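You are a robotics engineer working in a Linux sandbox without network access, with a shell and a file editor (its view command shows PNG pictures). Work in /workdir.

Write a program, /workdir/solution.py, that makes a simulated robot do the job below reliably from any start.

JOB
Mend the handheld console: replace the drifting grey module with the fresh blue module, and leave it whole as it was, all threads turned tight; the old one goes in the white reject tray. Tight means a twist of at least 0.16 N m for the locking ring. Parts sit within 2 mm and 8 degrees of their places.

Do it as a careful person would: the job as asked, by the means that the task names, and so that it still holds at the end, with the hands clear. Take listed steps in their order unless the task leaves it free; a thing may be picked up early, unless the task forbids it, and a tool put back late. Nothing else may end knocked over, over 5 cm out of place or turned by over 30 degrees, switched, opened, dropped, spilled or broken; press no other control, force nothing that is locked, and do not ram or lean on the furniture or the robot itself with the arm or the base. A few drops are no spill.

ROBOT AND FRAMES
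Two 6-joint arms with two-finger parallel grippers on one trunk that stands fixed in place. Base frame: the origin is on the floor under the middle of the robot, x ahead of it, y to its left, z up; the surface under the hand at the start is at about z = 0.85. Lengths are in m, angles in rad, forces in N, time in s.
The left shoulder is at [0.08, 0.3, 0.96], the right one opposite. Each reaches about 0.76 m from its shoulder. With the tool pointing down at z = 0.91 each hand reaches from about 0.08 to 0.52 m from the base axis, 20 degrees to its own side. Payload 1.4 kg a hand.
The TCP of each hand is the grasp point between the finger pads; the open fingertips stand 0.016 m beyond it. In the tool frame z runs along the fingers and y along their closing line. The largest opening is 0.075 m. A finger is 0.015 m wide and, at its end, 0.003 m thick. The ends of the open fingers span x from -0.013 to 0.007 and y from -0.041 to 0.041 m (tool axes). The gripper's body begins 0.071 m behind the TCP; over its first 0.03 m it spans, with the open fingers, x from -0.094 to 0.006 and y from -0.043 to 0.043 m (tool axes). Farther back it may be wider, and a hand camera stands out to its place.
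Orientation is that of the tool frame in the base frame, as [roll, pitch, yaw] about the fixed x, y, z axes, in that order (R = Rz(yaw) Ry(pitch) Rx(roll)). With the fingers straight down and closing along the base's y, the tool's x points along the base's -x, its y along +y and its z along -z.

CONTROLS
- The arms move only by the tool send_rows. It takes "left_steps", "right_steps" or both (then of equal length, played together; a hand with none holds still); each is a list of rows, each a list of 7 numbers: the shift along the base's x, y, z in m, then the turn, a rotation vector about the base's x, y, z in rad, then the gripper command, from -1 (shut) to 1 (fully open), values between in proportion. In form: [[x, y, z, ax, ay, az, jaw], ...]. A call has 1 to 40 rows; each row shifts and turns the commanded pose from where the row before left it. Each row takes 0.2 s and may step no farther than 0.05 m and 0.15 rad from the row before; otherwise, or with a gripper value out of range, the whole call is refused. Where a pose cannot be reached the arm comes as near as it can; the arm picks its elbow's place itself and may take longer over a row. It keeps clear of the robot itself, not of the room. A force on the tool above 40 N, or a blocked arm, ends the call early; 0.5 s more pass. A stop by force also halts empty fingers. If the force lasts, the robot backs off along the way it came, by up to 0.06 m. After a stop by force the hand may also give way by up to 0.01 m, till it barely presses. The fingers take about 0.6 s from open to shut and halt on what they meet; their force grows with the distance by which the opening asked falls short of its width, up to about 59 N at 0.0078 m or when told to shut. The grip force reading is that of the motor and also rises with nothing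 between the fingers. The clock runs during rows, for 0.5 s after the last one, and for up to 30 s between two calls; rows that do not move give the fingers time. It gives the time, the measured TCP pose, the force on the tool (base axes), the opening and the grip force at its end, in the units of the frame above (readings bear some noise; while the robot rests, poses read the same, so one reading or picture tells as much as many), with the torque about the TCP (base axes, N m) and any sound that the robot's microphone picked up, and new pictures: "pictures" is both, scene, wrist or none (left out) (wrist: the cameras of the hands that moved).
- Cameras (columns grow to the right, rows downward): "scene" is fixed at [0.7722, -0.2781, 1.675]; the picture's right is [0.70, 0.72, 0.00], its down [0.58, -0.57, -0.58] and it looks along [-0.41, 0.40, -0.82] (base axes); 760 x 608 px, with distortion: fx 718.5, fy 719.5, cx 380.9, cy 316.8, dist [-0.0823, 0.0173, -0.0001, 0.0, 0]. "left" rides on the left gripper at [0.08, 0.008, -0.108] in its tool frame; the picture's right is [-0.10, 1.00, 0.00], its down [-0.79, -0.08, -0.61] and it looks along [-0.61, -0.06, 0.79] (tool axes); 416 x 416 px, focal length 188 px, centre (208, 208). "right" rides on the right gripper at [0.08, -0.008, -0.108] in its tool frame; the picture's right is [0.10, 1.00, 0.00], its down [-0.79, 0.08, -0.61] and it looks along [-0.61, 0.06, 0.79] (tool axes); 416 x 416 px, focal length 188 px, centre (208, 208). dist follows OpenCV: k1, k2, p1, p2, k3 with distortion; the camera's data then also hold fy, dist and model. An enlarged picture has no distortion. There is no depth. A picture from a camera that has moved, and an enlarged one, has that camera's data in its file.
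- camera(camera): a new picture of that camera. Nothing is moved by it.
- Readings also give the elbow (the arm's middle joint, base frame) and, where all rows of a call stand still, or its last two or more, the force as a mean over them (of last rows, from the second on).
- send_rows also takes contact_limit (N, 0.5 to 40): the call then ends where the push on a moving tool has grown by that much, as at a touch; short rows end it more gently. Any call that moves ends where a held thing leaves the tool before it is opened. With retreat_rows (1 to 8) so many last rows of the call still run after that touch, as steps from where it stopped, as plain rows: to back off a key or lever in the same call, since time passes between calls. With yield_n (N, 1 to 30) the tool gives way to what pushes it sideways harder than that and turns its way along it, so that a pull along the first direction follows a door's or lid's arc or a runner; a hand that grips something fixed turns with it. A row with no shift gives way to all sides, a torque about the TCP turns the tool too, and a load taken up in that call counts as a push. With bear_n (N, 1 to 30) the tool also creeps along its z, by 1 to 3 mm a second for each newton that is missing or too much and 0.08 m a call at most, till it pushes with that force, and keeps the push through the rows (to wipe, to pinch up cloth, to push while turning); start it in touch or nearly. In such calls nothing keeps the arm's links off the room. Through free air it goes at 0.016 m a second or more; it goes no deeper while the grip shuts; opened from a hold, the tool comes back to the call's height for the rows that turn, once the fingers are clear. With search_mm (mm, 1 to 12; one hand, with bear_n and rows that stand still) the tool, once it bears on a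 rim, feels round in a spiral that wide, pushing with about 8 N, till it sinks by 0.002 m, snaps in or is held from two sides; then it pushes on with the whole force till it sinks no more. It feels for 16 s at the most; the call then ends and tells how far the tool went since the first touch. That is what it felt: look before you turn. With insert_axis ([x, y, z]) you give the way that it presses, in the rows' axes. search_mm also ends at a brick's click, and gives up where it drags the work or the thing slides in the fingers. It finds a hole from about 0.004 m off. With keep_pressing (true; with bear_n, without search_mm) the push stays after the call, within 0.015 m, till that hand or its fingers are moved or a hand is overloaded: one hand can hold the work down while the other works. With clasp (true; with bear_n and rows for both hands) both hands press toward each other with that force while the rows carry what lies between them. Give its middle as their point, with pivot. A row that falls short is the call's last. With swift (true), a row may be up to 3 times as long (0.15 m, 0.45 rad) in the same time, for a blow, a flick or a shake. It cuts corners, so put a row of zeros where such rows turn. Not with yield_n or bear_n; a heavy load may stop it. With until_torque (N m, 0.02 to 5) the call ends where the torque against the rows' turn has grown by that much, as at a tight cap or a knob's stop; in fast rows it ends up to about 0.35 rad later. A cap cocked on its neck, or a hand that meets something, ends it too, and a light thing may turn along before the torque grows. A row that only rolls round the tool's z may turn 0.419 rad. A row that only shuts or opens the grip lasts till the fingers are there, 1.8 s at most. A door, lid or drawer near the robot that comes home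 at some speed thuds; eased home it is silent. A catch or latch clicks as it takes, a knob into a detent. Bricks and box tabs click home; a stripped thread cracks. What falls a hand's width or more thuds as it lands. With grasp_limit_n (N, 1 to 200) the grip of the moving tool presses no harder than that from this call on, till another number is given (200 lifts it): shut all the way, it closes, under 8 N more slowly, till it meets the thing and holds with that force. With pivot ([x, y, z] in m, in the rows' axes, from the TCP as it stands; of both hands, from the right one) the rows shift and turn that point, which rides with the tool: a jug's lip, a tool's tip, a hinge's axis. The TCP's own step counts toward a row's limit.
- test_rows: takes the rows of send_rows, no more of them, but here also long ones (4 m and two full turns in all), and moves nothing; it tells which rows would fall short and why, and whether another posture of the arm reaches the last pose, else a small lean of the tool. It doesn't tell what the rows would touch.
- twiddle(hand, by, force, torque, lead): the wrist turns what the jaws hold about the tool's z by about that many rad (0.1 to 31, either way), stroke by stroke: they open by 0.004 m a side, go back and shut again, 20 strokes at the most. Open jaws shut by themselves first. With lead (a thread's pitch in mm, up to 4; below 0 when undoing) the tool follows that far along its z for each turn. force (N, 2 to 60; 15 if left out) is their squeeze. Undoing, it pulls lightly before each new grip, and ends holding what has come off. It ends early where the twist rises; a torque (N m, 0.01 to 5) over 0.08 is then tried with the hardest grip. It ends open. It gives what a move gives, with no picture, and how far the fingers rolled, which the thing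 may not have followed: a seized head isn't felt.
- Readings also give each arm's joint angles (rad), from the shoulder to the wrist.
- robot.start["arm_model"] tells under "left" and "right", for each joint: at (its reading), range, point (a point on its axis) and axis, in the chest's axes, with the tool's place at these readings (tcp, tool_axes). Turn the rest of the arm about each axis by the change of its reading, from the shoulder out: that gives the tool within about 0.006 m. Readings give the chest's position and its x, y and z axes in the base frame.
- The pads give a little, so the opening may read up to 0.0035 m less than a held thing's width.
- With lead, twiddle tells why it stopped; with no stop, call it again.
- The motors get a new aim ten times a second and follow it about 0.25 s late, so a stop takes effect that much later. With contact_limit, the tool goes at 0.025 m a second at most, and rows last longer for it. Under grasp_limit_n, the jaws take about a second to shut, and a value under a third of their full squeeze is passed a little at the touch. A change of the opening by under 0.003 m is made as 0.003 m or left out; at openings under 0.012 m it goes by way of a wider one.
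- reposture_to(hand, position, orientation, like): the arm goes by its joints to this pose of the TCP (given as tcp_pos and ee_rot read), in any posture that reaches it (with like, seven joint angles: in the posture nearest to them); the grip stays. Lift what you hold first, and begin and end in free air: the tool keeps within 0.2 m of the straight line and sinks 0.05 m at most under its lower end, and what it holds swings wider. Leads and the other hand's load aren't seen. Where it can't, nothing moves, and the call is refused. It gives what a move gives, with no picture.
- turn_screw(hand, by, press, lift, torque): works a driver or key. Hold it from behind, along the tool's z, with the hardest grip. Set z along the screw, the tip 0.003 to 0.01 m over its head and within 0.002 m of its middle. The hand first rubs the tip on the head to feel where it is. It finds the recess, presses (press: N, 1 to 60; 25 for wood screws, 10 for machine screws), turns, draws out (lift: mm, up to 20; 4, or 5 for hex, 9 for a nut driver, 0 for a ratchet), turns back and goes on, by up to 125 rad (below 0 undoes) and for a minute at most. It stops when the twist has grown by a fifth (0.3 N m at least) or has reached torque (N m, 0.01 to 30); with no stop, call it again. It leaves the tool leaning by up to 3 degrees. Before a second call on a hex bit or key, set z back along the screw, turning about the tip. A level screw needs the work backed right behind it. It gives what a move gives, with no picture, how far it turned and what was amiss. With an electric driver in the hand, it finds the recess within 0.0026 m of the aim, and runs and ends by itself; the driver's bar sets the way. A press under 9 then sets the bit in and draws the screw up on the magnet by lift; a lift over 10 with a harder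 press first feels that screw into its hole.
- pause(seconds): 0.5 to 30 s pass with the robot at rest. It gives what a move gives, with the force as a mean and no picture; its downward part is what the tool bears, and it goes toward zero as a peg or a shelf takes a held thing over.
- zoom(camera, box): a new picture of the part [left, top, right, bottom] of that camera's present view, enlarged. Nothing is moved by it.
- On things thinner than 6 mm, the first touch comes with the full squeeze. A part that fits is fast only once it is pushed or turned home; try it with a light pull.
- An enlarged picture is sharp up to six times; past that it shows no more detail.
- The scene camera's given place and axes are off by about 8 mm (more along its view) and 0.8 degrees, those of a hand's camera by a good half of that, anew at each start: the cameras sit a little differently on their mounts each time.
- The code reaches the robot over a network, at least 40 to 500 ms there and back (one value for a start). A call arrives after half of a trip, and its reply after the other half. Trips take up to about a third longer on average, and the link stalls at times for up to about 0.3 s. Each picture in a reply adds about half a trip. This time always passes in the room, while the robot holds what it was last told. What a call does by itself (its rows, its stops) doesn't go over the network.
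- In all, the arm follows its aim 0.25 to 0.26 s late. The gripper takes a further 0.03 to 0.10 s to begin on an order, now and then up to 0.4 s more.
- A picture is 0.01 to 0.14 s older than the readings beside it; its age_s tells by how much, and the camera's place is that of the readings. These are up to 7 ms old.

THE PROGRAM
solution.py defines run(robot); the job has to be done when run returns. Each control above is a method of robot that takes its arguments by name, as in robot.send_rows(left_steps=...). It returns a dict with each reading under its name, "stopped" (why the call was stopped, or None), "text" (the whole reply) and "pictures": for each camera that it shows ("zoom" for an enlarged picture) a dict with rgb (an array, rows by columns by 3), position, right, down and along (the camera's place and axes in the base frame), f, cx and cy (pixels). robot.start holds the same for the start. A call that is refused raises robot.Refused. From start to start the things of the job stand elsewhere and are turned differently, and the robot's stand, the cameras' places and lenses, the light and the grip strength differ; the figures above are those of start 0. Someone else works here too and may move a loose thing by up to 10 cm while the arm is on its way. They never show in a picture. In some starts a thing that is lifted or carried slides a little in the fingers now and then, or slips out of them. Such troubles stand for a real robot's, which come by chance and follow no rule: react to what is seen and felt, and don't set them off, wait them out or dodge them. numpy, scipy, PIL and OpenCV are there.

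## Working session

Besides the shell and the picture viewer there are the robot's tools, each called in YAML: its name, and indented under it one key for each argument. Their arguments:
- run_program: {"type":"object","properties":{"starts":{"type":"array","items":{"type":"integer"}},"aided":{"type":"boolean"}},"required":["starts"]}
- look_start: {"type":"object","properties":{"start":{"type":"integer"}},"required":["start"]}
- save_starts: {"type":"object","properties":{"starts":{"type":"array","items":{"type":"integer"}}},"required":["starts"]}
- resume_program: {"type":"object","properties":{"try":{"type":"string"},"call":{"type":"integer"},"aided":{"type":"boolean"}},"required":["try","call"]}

Start 0 reads:
clock: 0.0
left_tcp_pos: [0.3977, 0.3019, 0.8855]
left_ee_rot: [3.135, 0.003, 3.138]
left_ft_force: [0.5, 0.5, 0.2]
left_ft_torque: [0.02, 0.01, 0.0]
left_gripper_width: 0.075
left_finger_force: 0.1
left_joint angles: [-0.002, 0.464, 0.0, 1.627, 1.045, 1.578, -0.005]
left_elbow: [0.1978, 0.3001, 1.1962]
right_tcp_pos: [0.3979, -0.301, 0.8845]
right_ee_rot: [3.136, 0.004, 3.142]
right_ft_force: [0.8, -0.6, 1.0]
right_ft_torque: [0.02, -0.02, -0.01]
right_gripper_width: 0.075
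right_finger_force: 0.0
right_joint angles: [-0.005, 0.468, 0.0, 1.628, 1.044, 1.566, -0.005]
right_elbow: [0.1989, -0.301, 1.196]
chest position: [0.0, -0.0, 0.9599]
chest axes: [[1.0, 0.0, 0.0], [0.0, 1.0, 0.0], [0.0, 0.0, 1.0]]
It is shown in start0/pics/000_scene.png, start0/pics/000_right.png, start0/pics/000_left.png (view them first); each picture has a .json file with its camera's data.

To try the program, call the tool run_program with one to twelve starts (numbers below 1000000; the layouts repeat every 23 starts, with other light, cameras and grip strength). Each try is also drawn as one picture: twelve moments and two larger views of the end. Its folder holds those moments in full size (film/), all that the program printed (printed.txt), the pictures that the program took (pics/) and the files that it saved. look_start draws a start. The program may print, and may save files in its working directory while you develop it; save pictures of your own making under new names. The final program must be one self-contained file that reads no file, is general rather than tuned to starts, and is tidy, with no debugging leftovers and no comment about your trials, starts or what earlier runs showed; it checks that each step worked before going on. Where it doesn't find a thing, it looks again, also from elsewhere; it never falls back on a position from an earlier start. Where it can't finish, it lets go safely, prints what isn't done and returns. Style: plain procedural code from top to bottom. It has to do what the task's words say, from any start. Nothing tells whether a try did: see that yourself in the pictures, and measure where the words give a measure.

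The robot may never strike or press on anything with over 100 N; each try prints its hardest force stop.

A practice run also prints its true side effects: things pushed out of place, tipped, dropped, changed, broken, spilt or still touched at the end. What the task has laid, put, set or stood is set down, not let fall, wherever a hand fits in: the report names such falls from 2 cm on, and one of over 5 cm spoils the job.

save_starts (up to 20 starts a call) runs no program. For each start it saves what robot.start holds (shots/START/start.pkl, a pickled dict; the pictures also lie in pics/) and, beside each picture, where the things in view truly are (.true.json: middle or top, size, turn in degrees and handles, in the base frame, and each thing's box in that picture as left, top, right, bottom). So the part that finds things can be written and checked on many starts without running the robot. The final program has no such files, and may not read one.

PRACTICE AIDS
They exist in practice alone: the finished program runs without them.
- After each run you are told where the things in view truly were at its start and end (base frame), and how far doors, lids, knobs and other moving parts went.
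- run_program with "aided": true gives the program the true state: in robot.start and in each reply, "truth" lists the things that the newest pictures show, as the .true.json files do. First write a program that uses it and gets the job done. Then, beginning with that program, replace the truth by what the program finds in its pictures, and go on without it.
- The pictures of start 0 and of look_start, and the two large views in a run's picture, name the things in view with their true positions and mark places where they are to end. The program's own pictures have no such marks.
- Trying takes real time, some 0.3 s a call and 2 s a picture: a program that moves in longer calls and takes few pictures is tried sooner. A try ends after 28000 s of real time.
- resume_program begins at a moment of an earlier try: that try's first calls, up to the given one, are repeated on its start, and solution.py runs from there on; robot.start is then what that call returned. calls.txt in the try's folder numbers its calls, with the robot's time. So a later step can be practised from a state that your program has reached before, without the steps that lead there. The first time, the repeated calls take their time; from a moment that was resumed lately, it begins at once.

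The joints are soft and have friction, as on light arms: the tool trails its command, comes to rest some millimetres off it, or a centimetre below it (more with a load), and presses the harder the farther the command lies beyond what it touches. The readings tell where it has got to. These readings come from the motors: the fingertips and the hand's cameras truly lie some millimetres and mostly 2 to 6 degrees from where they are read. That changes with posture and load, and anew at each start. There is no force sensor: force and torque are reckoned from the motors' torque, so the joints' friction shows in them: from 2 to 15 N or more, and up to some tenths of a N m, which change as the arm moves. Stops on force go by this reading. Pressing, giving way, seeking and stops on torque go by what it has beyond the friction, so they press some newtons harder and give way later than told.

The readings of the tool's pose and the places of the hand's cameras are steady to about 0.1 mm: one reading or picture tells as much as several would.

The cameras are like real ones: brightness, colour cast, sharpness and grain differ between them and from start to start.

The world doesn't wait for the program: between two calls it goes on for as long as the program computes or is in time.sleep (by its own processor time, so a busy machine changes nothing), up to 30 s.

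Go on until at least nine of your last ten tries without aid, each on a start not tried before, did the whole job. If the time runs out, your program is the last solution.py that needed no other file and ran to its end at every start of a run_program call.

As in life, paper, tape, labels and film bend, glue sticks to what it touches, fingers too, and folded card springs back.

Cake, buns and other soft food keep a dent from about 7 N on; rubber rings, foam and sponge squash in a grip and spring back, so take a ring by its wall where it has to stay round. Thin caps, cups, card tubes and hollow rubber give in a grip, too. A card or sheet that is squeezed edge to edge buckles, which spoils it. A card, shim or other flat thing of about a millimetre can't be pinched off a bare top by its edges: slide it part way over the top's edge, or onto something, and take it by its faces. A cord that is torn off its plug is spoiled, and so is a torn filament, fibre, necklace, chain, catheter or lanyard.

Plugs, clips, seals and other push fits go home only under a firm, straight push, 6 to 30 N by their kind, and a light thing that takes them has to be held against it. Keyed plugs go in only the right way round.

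```bash
cd /workdir; ls -laR . | head -50; cat start0/pics/*.json; nproc; free -g; python3 -V
```

```text
.:
total 16
drwxr-xr-x  4 agent agent 4096 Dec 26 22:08 .
drwxr-xr-x 22 root  root  4096 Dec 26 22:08 ..
drwxr-xr-x  2 agent agent 4096 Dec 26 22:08 pics
drwxr-xr-x  3 agent agent 4096 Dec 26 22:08 start0

./pics:
total 8
drwxr-xr-x 2 agent agent 4096 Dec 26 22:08 .
drwxr-xr-x 4 agent agent 4096 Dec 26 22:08 ..

./start0:
total 12
drwxr-xr-x 3 agent agent 4096 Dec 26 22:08 .
drwxr-xr-x 4 agent agent 4096 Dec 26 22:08 ..
drwxr-xr-x 2 agent agent 4096 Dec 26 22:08 pics

./start0/pics:
total 1096
drwxr-xr-x 2 agent agent   4096 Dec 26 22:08 .
drwxr-xr-x 3 agent agent   4096 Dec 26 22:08 ..
-rw-r--r-- 1 agent agent    194 Jan  1  1970 000_left.json
-rw-r--r-- 1 agent agent 214389 Jan  1  1970 000_left.png
-rw-r--r-- 1 agent agent    198 Jan  1  1970 000_right.json
-rw-r--r-- 1 agent agent 207492 Jan  1  1970 000_right.png
-rw-r--r-- 1 agent agent    272 Jan  1  1970 000_scene.json
-rw-r--r-- 1 agent agent 673995 Jan  1  1970 000_scene.png
{"position": [0.3173, 0.3093, 0.993], "right": [0.1, 0.995, 0.0075], "down": [0.7848, -0.0835, 0.6142], "along": [0.6117, -0.0555, -0.7891], "f": 187.7, "cx": 208.0, "cy": 208.0, "age_s": 0.032}{"position": [0.3171, -0.3093, 0.9919], "right": [-0.0986, 0.9952, 0.0045], "down": [0.7855, 0.0751, 0.6144], "along": [0.6111, 0.0642, -0.789], "f": 187.7, "cx": 208.0, "cy": 208.0, "age_s": 0.051}{"position": [0.7722, -0.2781, 1.675], "right": [0.6983, 0.7158, 0.0], "down": [0.5839, -0.5697, -0.5783], "along": [-0.414, 0.4039, -0.8158], "f": 718.5, "cx": 380.9, "cy": 316.8, "fy": 719.5, "dist": [-0.0823, 0.0173, -0.0001, 0.0, 0], "model": "radial", "age_s": 0.104}2
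               total        used        free      shared  buff/cache   available
Mem:               3           0           3           0           0           3
Swap:              0           0           0
Python 3.13.15
```

View /workdir/start0/pics/000_scene.png

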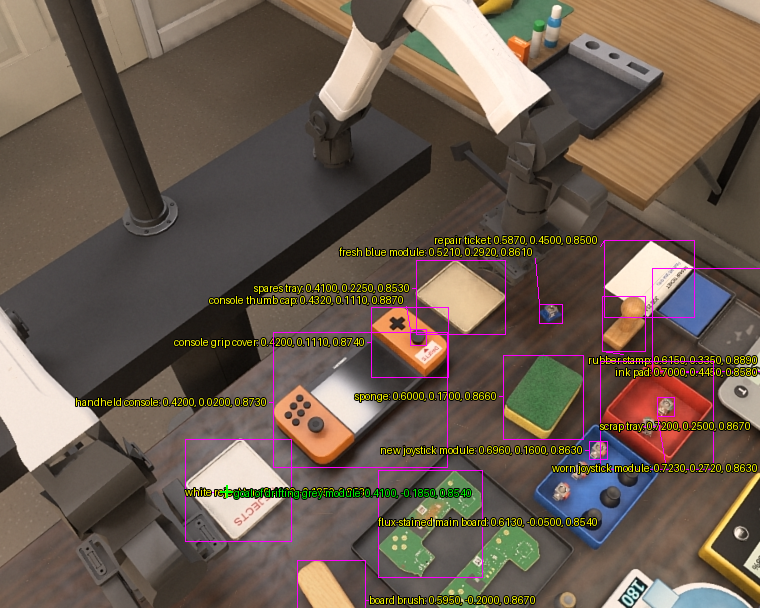

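View /workdir/start0/pics/000_right.png

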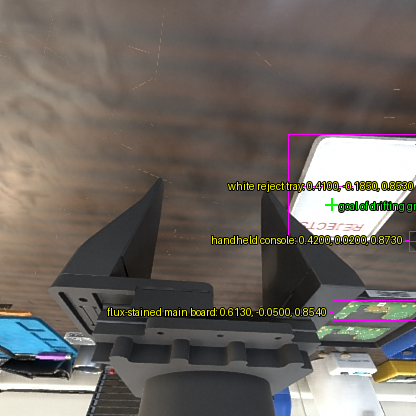

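View /workdir/start0/pics/000_left.png

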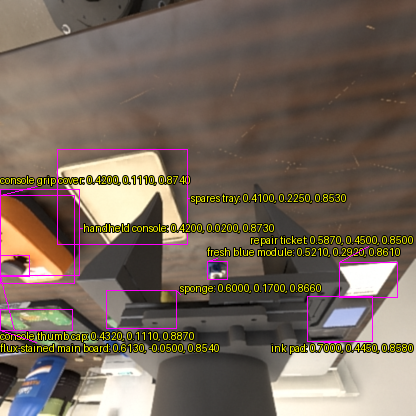

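save_starts:
  starts: [0,1,2,3,4,5,6,7,8,9,10,11,12,13,14,15,16,17,18,19]

```text
shots/0: start.pkl, pics/000_scene.true.json, pics/000_right.true.json, pics/000_left.true.json
shots/1: start.pkl, pics/000_scene.true.json, pics/000_right.true.json, pics/000_left.true.json
shots/2: start.pkl, pics/000_scene.true.json, pics/000_right.true.json, pics/000_left.true.json
shots/3: start.pkl, pics/000_scene.true.json, pics/000_right.true.json, pics/000_left.true.json
shots/4: start.pkl, pics/000_scene.true.json, pics/000_right.true.json, pics/000_left.true.json
shots/5: start.pkl, pics/000_scene.true.json, pics/000_right.true.json, pics/000_left.true.json
shots/6: start.pkl, pics/000_scene.true.json, pics/000_right.true.json, pics/000_left.true.json
shots/7: start.pkl, pics/000_scene.true.json, pics/000_right.true.json, pics/000_left.true.json
shots/8: start.pkl, pics/000_scene.true.json, pics/000_right.true.json, pics/000_left.true.json
shots/9: start.pkl, pics/000_scene.true.json, pics/000_right.true.json, pics/000_left.true.json
shots/10: start.pkl, pics/000_scene.true.json, pics/000_right.true.json, pics/000_left.true.json
shots/11: start.pkl, pics/000_scene.true.json, pics/000_right.true.json, pics/000_left.true.json
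shots/12: start.pkl, pics/000_scene.true.json, pics/000_right.true.json, pics/000_left.true.json
shots/13: start.pkl, pics/000_scene.true.json, pics/000_right.true.json, pics/000_left.true.json
shots/14: start.pkl, pics/000_scene.true.json, pics/000_right.true.json, pics/000_left.true.json
shots/15: start.pkl, pics/000_scene.true.json, pics/000_right.true.json, pics/000_left.true.json
shots/16: start.pkl, pics/000_scene.true.json, pics/000_right.true.json, pics/000_left.true.json
shots/17: start.pkl, pics/000_scene.true.json, pics/000_right.true.json, pics/000_left.true.json
shots/18: start.pkl, pics/000_scene.true.json, pics/000_right.true.json, pics/000_left.true.json
shots/19: start.pkl, pics/000_scene.true.json, pics/000_right.true.json, pics/000_left.true.json
```

look_start:
  start: 1

```text
clock: 0.0
left_tcp_pos: [0.3982, 0.3013, 0.8855]
left_ee_rot: [3.135, 0.005, 3.136]
left_ft_force: [0.4, 0.1, 0.0]
left_ft_torque: [0.02, -0.05, 0.02]
left_gripper_width: 0.075
left_finger_force: 0.1
left_joint angles: [0.002, 0.466, 0.0, 1.627, 1.044, 1.578, -0.003]
left_elbow: [0.1979, 0.2999, 1.196]
right_tcp_pos: [0.3968, -0.3006, 0.8846]
right_ee_rot: [3.135, 0.0, -3.14]
right_ft_force: [0.2, -1.3, -0.4]
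right_ft_torque: [0.0, 0.01, -0.01]
right_gripper_width: 0.075
right_finger_force: 0.0
right_joint angles: [-0.003, 0.468, 0.0, 1.628, 1.045, 1.564, -0.007]
right_elbow: [0.1991, -0.3009, 1.1959]
chest position: [0.0001, 0.0002, 0.96]
chest axes: [[1.0, 0.0, 0.0], [0.0, 1.0, 0.0], [0.0, 0.0, 1.0]]
pictures: runs/002_start1/pics/000_scene.png, runs/002_start1/pics/000_right.png, runs/002_start1/pics/000_left.png
```

```bash
cd /workdir; ls shots/0 shots/0/pics; python3 -c "
import json,pickle
for e in json.load(open('shots/0/pics/000_scene.true.json')) if isinstance(json.load(open('shots/0/pics/000_scene.true.json')),list) else json.load(open('shots/0/pics/000_scene.true.json')).items(): print(e)
s=pickle.load(open('shots/0/start.pkl','rb'))
for k,v in s.items():
    if k!='pictures': print(k,v)
"
```

```text
shots/0:
pics
start.pkl

shots/0/pics:
000_left.json
000_left.png
000_left.true.json
000_right.json
000_right.png
000_right.true.json
000_scene.json
000_scene.png
000_scene.true.json
('time_s', 0.0)
('things', [{'name': 'fresh blue module', 'centre': [0.521, 0.292, 0.861], 'size': [0.024, 0.021, 0.022], 'yaw': 77.0, 'tilt': 0, 'foot_top_z': [0.85, 0.872], 'box': [539, 304, 562, 323]}, {'name': 'console grip cover', 'centre': [0.42, 0.111, 0.874], 'size': [0.054, 0.1, 0.02], 'yaw': -90.0, 'tilt': 0, 'foot_top_z': [0.864, 0.884], 'box': [371, 307, 448, 377]}, {'name': 'console thumb cap', 'centre': [0.432, 0.111, 0.887], 'size': [0.02, 0.02, 0.018], 'yaw': -90.0, 'tilt': 0, 'foot_top_z': [0.878, 0.896], 'box': [410, 329, 426, 345]}, {'name': 'white reject tray', 'top': [0.41, -0.185, 0.854], 'size': [0.082, 0.092], 'yaw': -90.0}, {'name': 'spares tray', 'centre': [0.41, 0.225, 0.853], 'size': [0.09, 0.1, 0.007], 'yaw': -90.0, 'tilt': 0, 'foot_top_z': [0.85, 0.857], 'box':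 [416, 260, 505, 334]}, {'name': 'white reject tray', 'centre': [0.41, -0.185, 0.853], 'size': [0.09, 0.1, 0.007], 'yaw': -90.0, 'tilt': 0, 'foot_top_z': [0.85, 0.857], 'box': [185, 439, 291, 541]}, {'name': 'rubber stamp', 'centre': [0.615, 0.335, 0.889], 'size': [0.062, 0.032, 0.078], 'yaw': -90.0, 'tilt': 0, 'foot_top_z': [0.85, 0.928], 'handles': [[0.615, 0.335, 0.911]], 'box': [602, 296, 645, 351]}, {'name': 'board brush', 'centre': [0.595, -0.2, 0.867], 'size': [0.095, 0.036, 0.034], 'yaw': -10.0, 'tilt': 0, 'foot_top_z': [0.85, 0.884], 'box': [297, 560, 365, 641]}, {'name': 'repair ticket', 'centre': [0.587, 0.45, 0.85], 'size': [0.127, 0.076, 0.0], 'yaw': -90.0, 'tilt': 0, 'foot_top_z': [0.85, 0.85], 'box': [604, 240, 694, 317]}, {'name': 'sponge', 'centre': [0.6, 0.17, 0.866], 'corners': [[0.636, 0.13, 0.853], [0.623, 0.219, 0.853], [0.564, 0.21, 0.867], [0.577, 0.121, 0.879]], 'top_z': 0.882, 'box': [503, 355, 583, 439]}, {'name': 'handheld console', 'centre': [0.42, 0.02, 0.873], 'size': [0.236, 0.1, 0.046], 'yaw': -90.0, 'tilt': 0, 'foot_top_z': [0.85, 0.896], 'box': [273, 332, 447, 467]}, {'name': 'ink pad', 'centre': [0.7, 0.445, 0.858], 'size': [0.11, 0.144, 0.016], 'yaw': -90.0, 'tilt': 0, 'foot_top_z': [0.85, 0.866], 'box': [652, 268, 778, 371]}, {'name': 'flux-stained main board', 'centre': [0.613, -0.05, 0.854], 'size': [0.133, 0.059, 0.004], 'yaw': -90.0, 'tilt': 0, 'foot_top_z': [0.852, 0.856], 'box': [378, 470, 482, 577]}, {'name': 'scrap tray', 'centre': [0.72, 0.25, 0.867], 'size': [0.104, 0.096, 0.034], 'yaw': -90.0, 'tilt': 0, 'foot_top_z': [0.85, 0.884], 'box': [600, 361, 713, 469]}, {'name': 'worn joystick module', 'centre': [0.723, 0.272, 0.863], 'size': [0.021, 0.016, 0.022], 'yaw': -90.0, 'tilt': 0, 'foot_top_z': [0.852, 0.874], 'box': [657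, 397, 674, 416]}, {'name': 'new joystick module', 'centre': [0.696, 0.16, 0.863], 'size': [0.021, 0.016, 0.022], 'yaw': -90.0, 'tilt': 0, 'foot_top_z': [0.852, 0.874], 'box': [589, 441, 607, 459]}])
stopped None
text clock: 0.0
left_tcp_pos: [0.3977, 0.3019, 0.8855]
left_ee_rot: [3.135, 0.003, 3.138]
left_ft_force: [0.5, 0.5, 0.2]
left_ft_torque: [0.02, 0.01, 0.0]
left_gripper_width: 0.075
left_finger_force: 0.1
left_joint angles: [-0.002, 0.464, 0.0, 1.627, 1.045, 1.578, -0.005]
left_elbow: [0.1978, 0.3001, 1.1962]
right_tcp_pos: [0.3979, -0.301, 0.8845]
right_ee_rot: [3.136, 0.004, 3.142]
right_ft_force: [0.8, -0.6, 1.0]
right_ft_torque: [0.02, -0.02, -0.01]
right_gripper_width: 0.075
right_finger_force: 0.0
right_joint angles: [-0.005, 0.468, 0.0, 1.628, 1.044, 1.566, -0.005]
right_elbow: [0.1989, -0.301, 1.196]
chest position: [0.0, -0.0, 0.9599]
chest axes: [[1.0, 0.0, 0.0], [0.0, 1.0, 0.0], [0.0, 0.0, 1.0]]
clock 0.0
left_tcp_pos [0.3977, 0.3019, 0.8855]
left_ee_rot [3.135, 0.003, 3.138]
left_ft_force [0.5, 0.5, 0.2]
left_ft_torque [0.02, 0.01, 0.0]
left_gripper_width 0.075
left_finger_force 0.1
left_joint angles [-0.002, 0.464, 0.0, 1.627, 1.045, 1.578, -0.005]
left_elbow [0.1978, 0.3001, 1.1962]
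right_tcp_pos [0.3979, -0.301, 0.8845]
right_ee_rot [3.136, 0.004, 3.142]
right_ft_force [0.8, -0.6, 1.0]
right_ft_torque [0.02, -0.02, -0.01]
right_gripper_width 0.075
right_finger_force 0.0
right_joint angles [-0.005, 0.468, 0.0, 1.628, 1.044, 1.566, -0.005]
right_elbow [0.1989, -0.301, 1.196]
chest position [0.0, -0.0, 0.9599]
chest axes [[1.0, 0.0, 0.0], [0.0, 1.0, 0.0], [0.0, 0.0, 1.0]]
arm_model {'left': {'at': [-0.00157, 0.46496, 0.0, 1.62717, 1.04545, 1.57848, -0.00471], 'range': [[-2.58309, 3.01942], [-1.53589, 2.05949], [0.0, 0.0], [0.03491, 3.05433], [-1.53589, 1.53589], [0.03491, 3.10669], [-2.05949, 2.05949]], 'point': [[0.06, 0.3, -0.0409], [0.08, 0.3, 0.0], [0.08, 0.3, 0.0], [0.1984, 0.3002, 0.236], [0.4407, 0.3006, 0.166], [0.4805, 0.3006, 0.0921], [0.4411, 0.3009, 0.0567]], 'axis': [[0.0, 0.0, -1.0], [-0.0015, 1.0, 0.0], [0.0, 0.0, 0.0], [-0.0015, 1.0, 0.0], [-0.0015, 1.0, 0.0], [1.0, 0.0015, 0.0039], [-0.0039, -0.0078, 1.0]], 'slides': [False, False, False, False, False, False, False], 'tcp': [0.3977, 0.302, -0.0745], 'tool_axes': [[-1.0, 0.0031, -0.0039], [0.0031, 1.0, 0.0078], [0.0039, 0.0078, -1.0]]}, 'right': {'at': [-0.00489, 0.46722, 0.0, 1.62787, 1.04353, 1.56504, -0.00559], 'range': [[-2.58309, 3.01942], [-1.53589, 2.05949], [0.0, 0.0], [0.03491, 3.05433], [-1.53589, 1.53589], [0.03491, 3.10669], [-2.05949, 2.05949]], 'point': [[0.06, -0.3, -0.0409], [0.08, -0.3001, 0.0], [0.08, -0.3001, 0.0], [0.1989, -0.3007, 0.2357], [0.441, -0.3019, 0.165], [0.4808, -0.3021, 0.0911], [0.4414, -0.3017, 0.0557]], 'axis': [[0.0, 0.0, 1.0], [0.0049, 1.0, 0.0], [0.0, 0.0, 0.0], [0.0049, 1.0, 0.0], [0.0049, 1.0, 0.0], [-1.0, 0.0049, -0.0029], [0.0029, 0.0058, -1.0]], 'slides': [False, False, False, False, False, False, False], 'tcp': [0.3978, -0.3009, -0.0754], 'tool_axes':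 [[-1.0, -0.0007, -0.0029], [-0.0007, 1.0, 0.0058], [0.0029, 0.0058, -1.0]]}}
```

View /workdir/runs/002_start1/pics/000_scene.png

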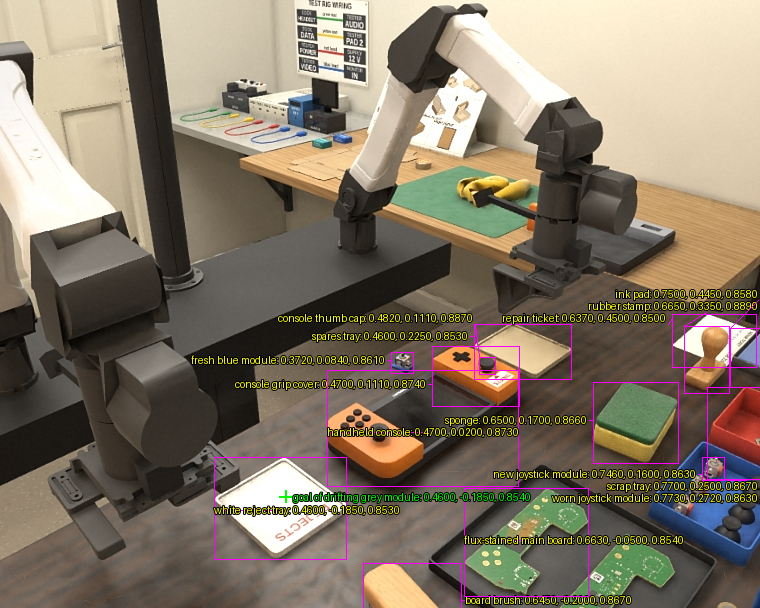

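```bash
cd /workdir; cat > tab.py <<'E'
import json,pickle,sys,glob,os
import numpy as np
for s in sorted(int(x) for x in os.listdir('shots')):
    T={}
    for c in ['scene','left','right']:
        for t in json.load(open(f'shots/{s}/pics/000_{c}.true.json'))['things']:
            if 'centre' in t: T[t['name']]=t
    cam=json.load(open(f'shots/{s}/pics/000_scene.json'))
    print(s,'cam',cam['position'],cam['along'],cam['f'])
    for n in ['fresh blue module','console grip cover','console thumb cap','handheld console','spares tray','white reject tray']:
        t=T.get(n)
        if t: print('    ',n,t['centre'],t['size'],t['yaw'])
    print('    ',[n for n in T])
E
python3 tab.py
python3 -c "
from PIL import Image
for k in range(0,20,6):
    W=Image.new('RGB',(760*3,608*2))
    for i in range(6):
        if k+i<20: W.paste(Image.open(f'shots/{k+i}/pics/000_scene.png'),(760*(i%3),608*(i//3)))
    W.save(f'/tmp/m{k}.png')
"
```

```text
0 cam [0.7722, -0.2781, 1.675] [-0.414, 0.4039, -0.8158] 718.5
     fresh blue module [0.521, 0.292, 0.861] [0.024, 0.021, 0.022] 77.0
     console grip cover [0.42, 0.111, 0.874] [0.054, 0.1, 0.02] -90.0
     console thumb cap [0.432, 0.111, 0.887] [0.02, 0.02, 0.018] -90.0
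     handheld console [0.42, 0.02, 0.873] [0.236, 0.1, 0.046] -90.0
     spares tray [0.41, 0.225, 0.853] [0.09, 0.1, 0.007] -90.0
     white reject tray [0.41, -0.185, 0.853] [0.09, 0.1, 0.007] -90.0
     ['fresh blue module', 'console grip cover', 'console thumb cap', 'spares tray', 'white reject tray', 'rubber stamp', 'board brush', 'repair ticket', 'sponge', 'handheld console', 'ink pad', 'flux-stained main board', 'scrap tray', 'worn joystick module', 'new joystick module']
1 cam [0.8759, -0.4661, 1.3315] [-0.6187, 0.6129, -0.4915] 692.3
     fresh blue module [0.372, 0.084, 0.861] [0.024, 0.021, 0.022] 9.0
     console grip cover [0.47, 0.111, 0.874] [0.054, 0.1, 0.02] -90.0
     console thumb cap [0.482, 0.111, 0.887] [0.02, 0.02, 0.018] -90.0
     handheld console [0.47, 0.02, 0.873] [0.236, 0.1, 0.046] -90.0
     spares tray [0.46, 0.225, 0.853] [0.09, 0.1, 0.007] -90.0
     white reject tray [0.46, -0.185, 0.853] [0.09, 0.1, 0.007] -90.0
     ['fresh blue module', 'console grip cover', 'console thumb cap', 'spares tray', 'white reject tray', 'board brush', 'rubber stamp', 'repair ticket', 'sponge', 'handheld console', 'flux-stained main board', 'ink pad', 'scrap tray', 'new joystick module', 'worn joystick module']
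2 cam [0.8008, -0.6303, 1.1999] [-0.5876, 0.7556, -0.2896] 711.7
     fresh blue module [0.445, 0.32, 0.861] [0.024, 0.021, 0.022] 119.0
     console grip cover [0.47, 0.111, 0.874] [0.054, 0.1, 0.02] -90.0
     console thumb cap [0.482, 0.111, 0.887] [0.02, 0.02, 0.018] -90.0
     handheld console [0.47, 0.02, 0.873] [0.236, 0.1, 0.046] -90.0
     spares tray [0.46, 0.225, 0.853] [0.09, 0.1, 0.007] -90.0
     white reject tray [0.46, -0.185, 0.853] [0.09, 0.1, 0.007] -90.0
     ['fresh blue module', 'console grip cover', 'console thumb cap', 'spares tray', 'white reject tray', 'board brush', 'rubber stamp', 'sponge', 'repair ticket', 'handheld console', 'flux-stained main board', 'ink pad', 'scrap tray', 'board tray', 'parts tray']
3 cam [0.7691, -0.4835, 1.4686] [-0.4868, 0.6151, -0.6202] 772.5
     fresh blue module [0.513, 0.059, 0.861] [0.024, 0.021, 0.022] -11.0
     console grip cover [0.42, 0.161, 0.874] [0.054, 0.1, 0.02] -90.0
     console thumb cap [0.432, 0.161, 0.887] [0.02, 0.02, 0.018] -90.0
     handheld console [0.42, 0.07, 0.873] [0.236, 0.1, 0.046] -90.0
     spares tray [0.41, 0.275, 0.853] [0.09, 0.1, 0.007] -90.0
     white reject tray [0.41, -0.135, 0.853] [0.09, 0.1, 0.007] -90.0
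     ['fresh blue module', 'console grip cover', 'console thumb cap', 'spares tray', 'white reject tray', 'sponge', 'rubber stamp', 'board brush', 'handheld console', 'repair ticket', 'new joystick module', 'scrap tray', 'worn joystick module']
4 cam [0.715, -0.4541, 1.5764] [-0.3926, 0.5692, -0.7224] 772.5
     fresh blue module [0.559, 0.213, 0.861] [0.024, 0.021, 0.022] 93.0
     console grip cover [0.47, 0.211, 0.874] [0.054, 0.1, 0.02] -90.0
     console thumb cap [0.482, 0.211, 0.887] [0.02, 0.02, 0.018] -90.0
     handheld console [0.47, 0.12, 0.873] [0.236, 0.1, 0.046] -90.0
     spares tray [0.46, 0.325, 0.853] [0.09, 0.1, 0.007] -90.0
     white reject tray [0.46, -0.085, 0.853] [0.09, 0.1, 0.007] -90.0
     ['fresh blue module', 'console grip cover', 'console thumb cap', 'spares tray', 'handheld console', 'white reject tray', 'sponge', 'rubber stamp', 'board brush', 'repair ticket', 'new joystick module', 'flux-stained main board', 'scrap tray']
5 cam [0.8844, 0.5078, 1.3481] [-0.6593, -0.5755, -0.4839] 718.8
     fresh blue module [0.453, 0.316, 0.861] [0.024, 0.021, 0.022] -101.0
     console grip cover [0.42, 0.111, 0.874] [0.054, 0.1, 0.02] -90.0
     console thumb cap [0.432, 0.111, 0.887] [0.02, 0.02, 0.018] -90.0
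     handheld console [0.42, 0.02, 0.873] [0.236, 0.1, 0.046] -90.0
     spares tray [0.41, 0.225, 0.853] [0.09, 0.1, 0.007] -90.0
     white reject tray [0.41, -0.185, 0.853] [0.09, 0.1, 0.007] -90.0
     ['fresh blue module', 'console grip cover', 'console thumb cap', 'spares tray', 'white reject tray', 'rubber stamp', 'board brush', 'sponge', 'handheld console', 'flux-stained main board', 'board tray', 'new joystick module', 'parts tray', 'new thumb cap']
6 cam [0.7833, -0.5532, 1.3458] [-0.531, 0.6787, -0.5073] 691.8
     fresh blue module [0.373, 0.086, 0.861] [0.024, 0.021, 0.022] -174.0
     console grip cover [0.47, 0.111, 0.874] [0.054, 0.1, 0.02] -90.0
     console thumb cap [0.482, 0.111, 0.887] [0.02, 0.02, 0.018] -90.0
     handheld console [0.47, 0.02, 0.873] [0.236, 0.1, 0.046] -90.0
     spares tray [0.46, 0.225, 0.853] [0.09, 0.1, 0.007] -90.0
     white reject tray [0.46, -0.185, 0.853] [0.09, 0.1, 0.007] -90.0
     ['fresh blue module', 'console grip cover', 'console thumb cap', 'spares tray', 'white reject tray', 'board brush', 'rubber stamp', 'repair ticket', 'sponge', 'handheld console', 'flux-stained main board', 'ink pad', 'scrap tray', 'new joystick module']
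7 cam [0.7527, 0.6824, 1.2775] [-0.5243, -0.7528, -0.398] 703.1
     fresh blue module [0.461, 0.326, 0.861] [0.024, 0.021, 0.022] -71.0
     console grip cover [0.47, 0.111, 0.874] [0.054, 0.1, 0.02] -90.0
     console thumb cap [0.482, 0.111, 0.887] [0.02, 0.02, 0.018] -90.0
     handheld console [0.47, 0.02, 0.873] [0.236, 0.1, 0.046] -90.0
     spares tray [0.46, 0.225, 0.853] [0.09, 0.1, 0.007] -90.0
     white reject tray [0.46, -0.185, 0.853] [0.09, 0.1, 0.007] -90.0
     ['fresh blue module', 'console grip cover', 'console thumb cap', 'spares tray', 'white reject tray', 'board brush', 'rubber stamp', 'sponge', 'handheld console', 'flux-stained main board', 'new joystick module', 'scrap tray', 'worn joystick module', 'board tray']
8 cam [0.9262, -0.3405, 1.4244] [-0.7034, 0.4578, -0.5437] 772.5
     fresh blue module [0.509, 0.207, 0.861] [0.024, 0.021, 0.022] -55.0
     console grip cover [0.42, 0.211, 0.874] [0.054, 0.1, 0.02] -90.0
     console thumb cap [0.432, 0.211, 0.887] [0.02, 0.02, 0.018] -90.0
     handheld console [0.42, 0.12, 0.873] [0.236, 0.1, 0.046] -90.0
     spares tray [0.41, 0.325, 0.853] [0.09, 0.1, 0.007] -90.0
     white reject tray [0.41, -0.085, 0.853] [0.09, 0.1, 0.007] -90.0
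     ['fresh blue module', 'console grip cover', 'console thumb cap', 'spares tray', 'handheld console', 'sponge', 'white reject tray', 'rubber stamp', 'board brush', 'new joystick module', 'repair ticket', 'flux-stained main board', 'scrap tray']
9 cam [0.8417, -0.5393, 1.3153] [-0.6255, 0.6327, -0.4566] 701.6
     fresh blue module [0.508, 0.242, 0.861] [0.024, 0.021, 0.022] 58.0
     console grip cover [0.42, 0.061, 0.874] [0.054, 0.1, 0.02] -90.0
     console thumb cap [0.432, 0.061, 0.887] [0.02, 0.02, 0.018] -90.0
     handheld console [0.42, -0.03, 0.873] [0.236, 0.1, 0.046] -90.0
     spares tray [0.41, 0.175, 0.853] [0.09, 0.1, 0.007] -90.0
     white reject tray [0.41, -0.235, 0.853] [0.09, 0.1, 0.007] -90.0
     ['fresh blue module', 'console grip cover', 'console thumb cap', 'white reject tray', 'spares tray', 'board brush', 'repair ticket', 'rubber stamp', 'handheld console', 'sponge', 'flux-stained main board', 'ink pad', 'board tray', 'scrap tray', 'new joystick module']
10 cam [0.7534, 0.7027, 1.1574] [-0.5395, -0.8121, -0.2223] 734.0
     fresh blue module [0.448, 0.319, 0.865] [0.024, 0.021, 0.022] -92.0
     console grip cover [0.47, 0.161, 0.874] [0.054, 0.1, 0.02] -90.0
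     console thumb cap [0.482, 0.161, 0.887] [0.02, 0.02, 0.018] -90.0
     handheld console [0.47, 0.07, 0.873] [0.236, 0.1, 0.046] -90.0
     spares tray [0.465, 0.291, 0.853] [0.09, 0.1, 0.007] -129.0
     white reject tray [0.46, -0.135, 0.853] [0.09, 0.1, 0.007] -90.0
     ['fresh blue module', 'console grip cover', 'console thumb cap', 'spares tray', 'white reject tray', 'handheld console', 'sponge', 'rubber stamp', 'board brush', 'repair ticket', 'scrap tray', 'ink pad', 'parts tray', 'flux-stained main board', 'flux brush']
11 cam [0.92, -0.4542, 1.2625] [-0.7323, 0.5797, -0.3573] 758.1
     fresh blue module [0.367, 0.061, 0.861] [0.024, 0.021, 0.022] 83.0
     console grip cover [0.47, 0.211, 0.874] [0.054, 0.1, 0.02] -90.0
     console thumb cap [0.482, 0.211, 0.887] [0.02, 0.02, 0.018] -90.0
     handheld console [0.47, 0.12, 0.873] [0.236, 0.1, 0.046] -90.0
     spares tray [0.46, 0.325, 0.853] [0.09, 0.1, 0.007] -90.0
     white reject tray [0.46, -0.085, 0.853] [0.09, 0.1, 0.007] -90.0
     ['fresh blue module', 'console grip cover', 'console thumb cap', 'spares tray', 'handheld console', 'white reject tray', 'sponge', 'rubber stamp', 'board brush', 'repair ticket', 'flux-stained main board', 'parts tray', 'tweezers', 'board tray', 'tweezers leg']
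12 cam [0.9426, -0.1098, 1.5507] [-0.73, 0.0385, -0.6824] 772.5
     fresh blue module [0.379, 0.081, 0.861] [0.024, 0.021, 0.022] -171.0
     console grip cover [0.47, 0.061, 0.874] [0.054, 0.1, 0.02] -90.0
     console thumb cap [0.482, 0.061, 0.887] [0.02, 0.02, 0.018] -90.0
     handheld console [0.47, -0.03, 0.873] [0.236, 0.1, 0.046] -90.0
     spares tray [0.46, 0.175, 0.853] [0.09, 0.1, 0.007] -90.0
     white reject tray [0.46, -0.235, 0.853] [0.09, 0.1, 0.007] -90.0
     ['fresh blue module', 'console grip cover', 'console thumb cap', 'white reject tray', 'spares tray', 'board brush', 'handheld console', 'rubber stamp', 'sponge', 'flux-stained main board', 'board tray', 'scrap tray', 'unsoldered main board', 'new thumb cap', 'parts tray']
13 cam [0.796, -0.4227, 1.4922] [-0.562, 0.5104, -0.6509] 685.3
     fresh blue module [0.379, 0.277, 0.861] [0.024, 0.021, 0.022] 89.0
     console grip cover [0.47, 0.161, 0.874] [0.054, 0.1, 0.02] -90.0
     console thumb cap [0.482, 0.161, 0.887] [0.02, 0.02, 0.018] -90.0
     handheld console [0.47, 0.07, 0.873] [0.236, 0.1, 0.046] -90.0
     spares tray [0.46, 0.275, 0.853] [0.09, 0.1, 0.007] -90.0
     white reject tray [0.46, -0.135, 0.853] [0.09, 0.1, 0.007] -90.0
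     ['fresh blue module', 'console grip cover', 'console thumb cap', 'spares tray', 'white reject tray', 'handheld console', 'sponge', 'rubber stamp', 'board brush', 'repair ticket', 'new joystick module', 'scrap tray', 'ink pad']
14 cam [0.864, -0.2768, 1.4962] [-0.6845, 0.3069, -0.6613] 739.1
     fresh blue module [0.33, -0.135, 0.861] [0.024, 0.021, 0.022] -86.0
     console grip cover [0.42, 0.111, 0.874] [0.054, 0.1, 0.02] -90.0
     console thumb cap [0.432, 0.111, 0.887] [0.02, 0.02, 0.018] -90.0
     handheld console [0.42, 0.02, 0.873] [0.236, 0.1, 0.046] -90.0
     spares tray [0.41, 0.225, 0.853] [0.09, 0.1, 0.007] -90.0
     white reject tray [0.41, -0.185, 0.853] [0.09, 0.1, 0.007] -90.0
     ['fresh blue module', 'console grip cover', 'console thumb cap', 'spares tray', 'white reject tray', 'rubber stamp', 'board brush', 'sponge', 'repair ticket', 'handheld console', 'ink pad', 'scrap tray', 'flux-stained main board', 'new joystick module']
15 cam [0.9299, 0.5006, 1.1836] [-0.7431, -0.628, -0.2313] 772.5
     fresh blue module [0.517, 0.078, 0.861] [0.024, 0.021, 0.022] 69.0
     console grip cover [0.42, 0.061, 0.874] [0.054, 0.1, 0.02] -90.0
     console thumb cap [0.432, 0.061, 0.887] [0.02, 0.02, 0.018] -90.0
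     handheld console [0.42, -0.03, 0.873] [0.236, 0.1, 0.046] -90.0
     spares tray [0.41, 0.175, 0.853] [0.09, 0.1, 0.007] -90.0
     white reject tray [0.41, -0.235, 0.853] [0.09, 0.1, 0.007] -90.0
     ['fresh blue module', 'console grip cover', 'console thumb cap', 'white reject tray', 'spares tray', 'board brush', 'rubber stamp', 'handheld console', 'sponge', 'flux-stained main board', 'board tray', 'scrap tray', 'new joystick module', 'unsoldered main board']
16 cam [0.099, -0.1107, 1.8009] [0.2689, 0.1014, -0.9578] 772.5
     fresh blue module [0.336, 0.139, 0.861] [0.024, 0.021, 0.022] -115.0
     console grip cover [0.42, 0.111, 0.874] [0.054, 0.1, 0.02] -90.0
     console thumb cap [0.432, 0.111, 0.887] [0.02, 0.02, 0.018] -90.0
     handheld console [0.42, 0.02, 0.873] [0.236, 0.1, 0.046] -90.0
     spares tray [0.41, 0.225, 0.853] [0.09, 0.1, 0.007] -90.0
     white reject tray [0.41, -0.185, 0.853] [0.09, 0.1, 0.007] -90.0
     ['fresh blue module', 'console grip cover', 'console thumb cap', 'spares tray', 'white reject tray', 'rubber stamp', 'board brush', 'repair ticket', 'sponge', 'handheld console', 'ink pad', 'scrap tray', 'flux-stained main board', 'worn joystick module', 'new joystick module']
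17 cam [0.9887, 0.8404, 1.3992] [-0.5441, -0.7616, -0.3521] 772.5
     fresh blue module [0.377, 0.031, 0.861] [0.024, 0.021, 0.022] -139.0
     console grip cover [0.47, 0.111, 0.874] [0.054, 0.1, 0.02] -90.0
     console thumb cap [0.482, 0.111, 0.887] [0.02, 0.02, 0.018] -90.0
     handheld console [0.47, 0.02, 0.873] [0.236, 0.1, 0.046] -90.0
     spares tray [0.46, 0.225, 0.853] [0.09, 0.1, 0.007] -90.0
     white reject tray [0.46, -0.185, 0.853] [0.09, 0.1, 0.007] -90.0
     ['fresh blue module', 'console grip cover', 'console thumb cap', 'spares tray', 'white reject tray', 'board brush', 'rubber stamp', 'repair ticket', 'sponge', 'handheld console', 'flux-stained main board', 'new joystick module', 'scrap tray', 'worn joystick module']
18 cam [0.7964, 0.5809, 1.2718] [-0.5509, -0.7516, -0.3628] 772.5
     fresh blue module [0.383, 0.072, 0.861] [0.024, 0.021, 0.022] 85.0
     console grip cover [0.47, 0.161, 0.874] [0.054, 0.1, 0.02] -90.0
     console thumb cap [0.482, 0.161, 0.887] [0.02, 0.02, 0.018] -90.0
     handheld console [0.47, 0.07, 0.873] [0.236, 0.1, 0.046] -90.0
     spares tray [0.46, 0.275, 0.853] [0.09, 0.1, 0.007] -90.0
     white reject tray [0.46, -0.135, 0.853] [0.09, 0.1, 0.007] -90.0
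     ['fresh blue module', 'console grip cover', 'console thumb cap', 'spares tray', 'white reject tray', 'handheld console', 'sponge', 'rubber stamp', 'board brush', 'repair ticket', 'ink pad', 'flux-stained main board', 'parts tray', 'new thumb cap']
19 cam [0.8899, 0.6106, 1.2546] [-0.6717, -0.6558, -0.3447] 766.3
     fresh blue module [0.406, 0.371, 0.861] [0.024, 0.021, 0.022] 5.0
     console grip cover [0.47, 0.161, 0.874] [0.054, 0.1, 0.02] -90.0
     console thumb cap [0.482, 0.161, 0.887] [0.02, 0.02, 0.018] -90.0
     handheld console [0.47, 0.07, 0.873] [0.236, 0.1, 0.046] -90.0
     spares tray [0.46, 0.275, 0.853] [0.09, 0.1, 0.007] -90.0
     white reject tray [0.46, -0.135, 0.853] [0.09, 0.1, 0.007] -90.0
     ['fresh blue module', 'console grip cover', 'console thumb cap', 'spares tray', 'white reject tray', 'handheld console', 'sponge', 'rubber stamp', 'board brush', 'repair ticket', 'new joystick module', 'ink pad', 'flux-stained main board', 'parts tray']
```

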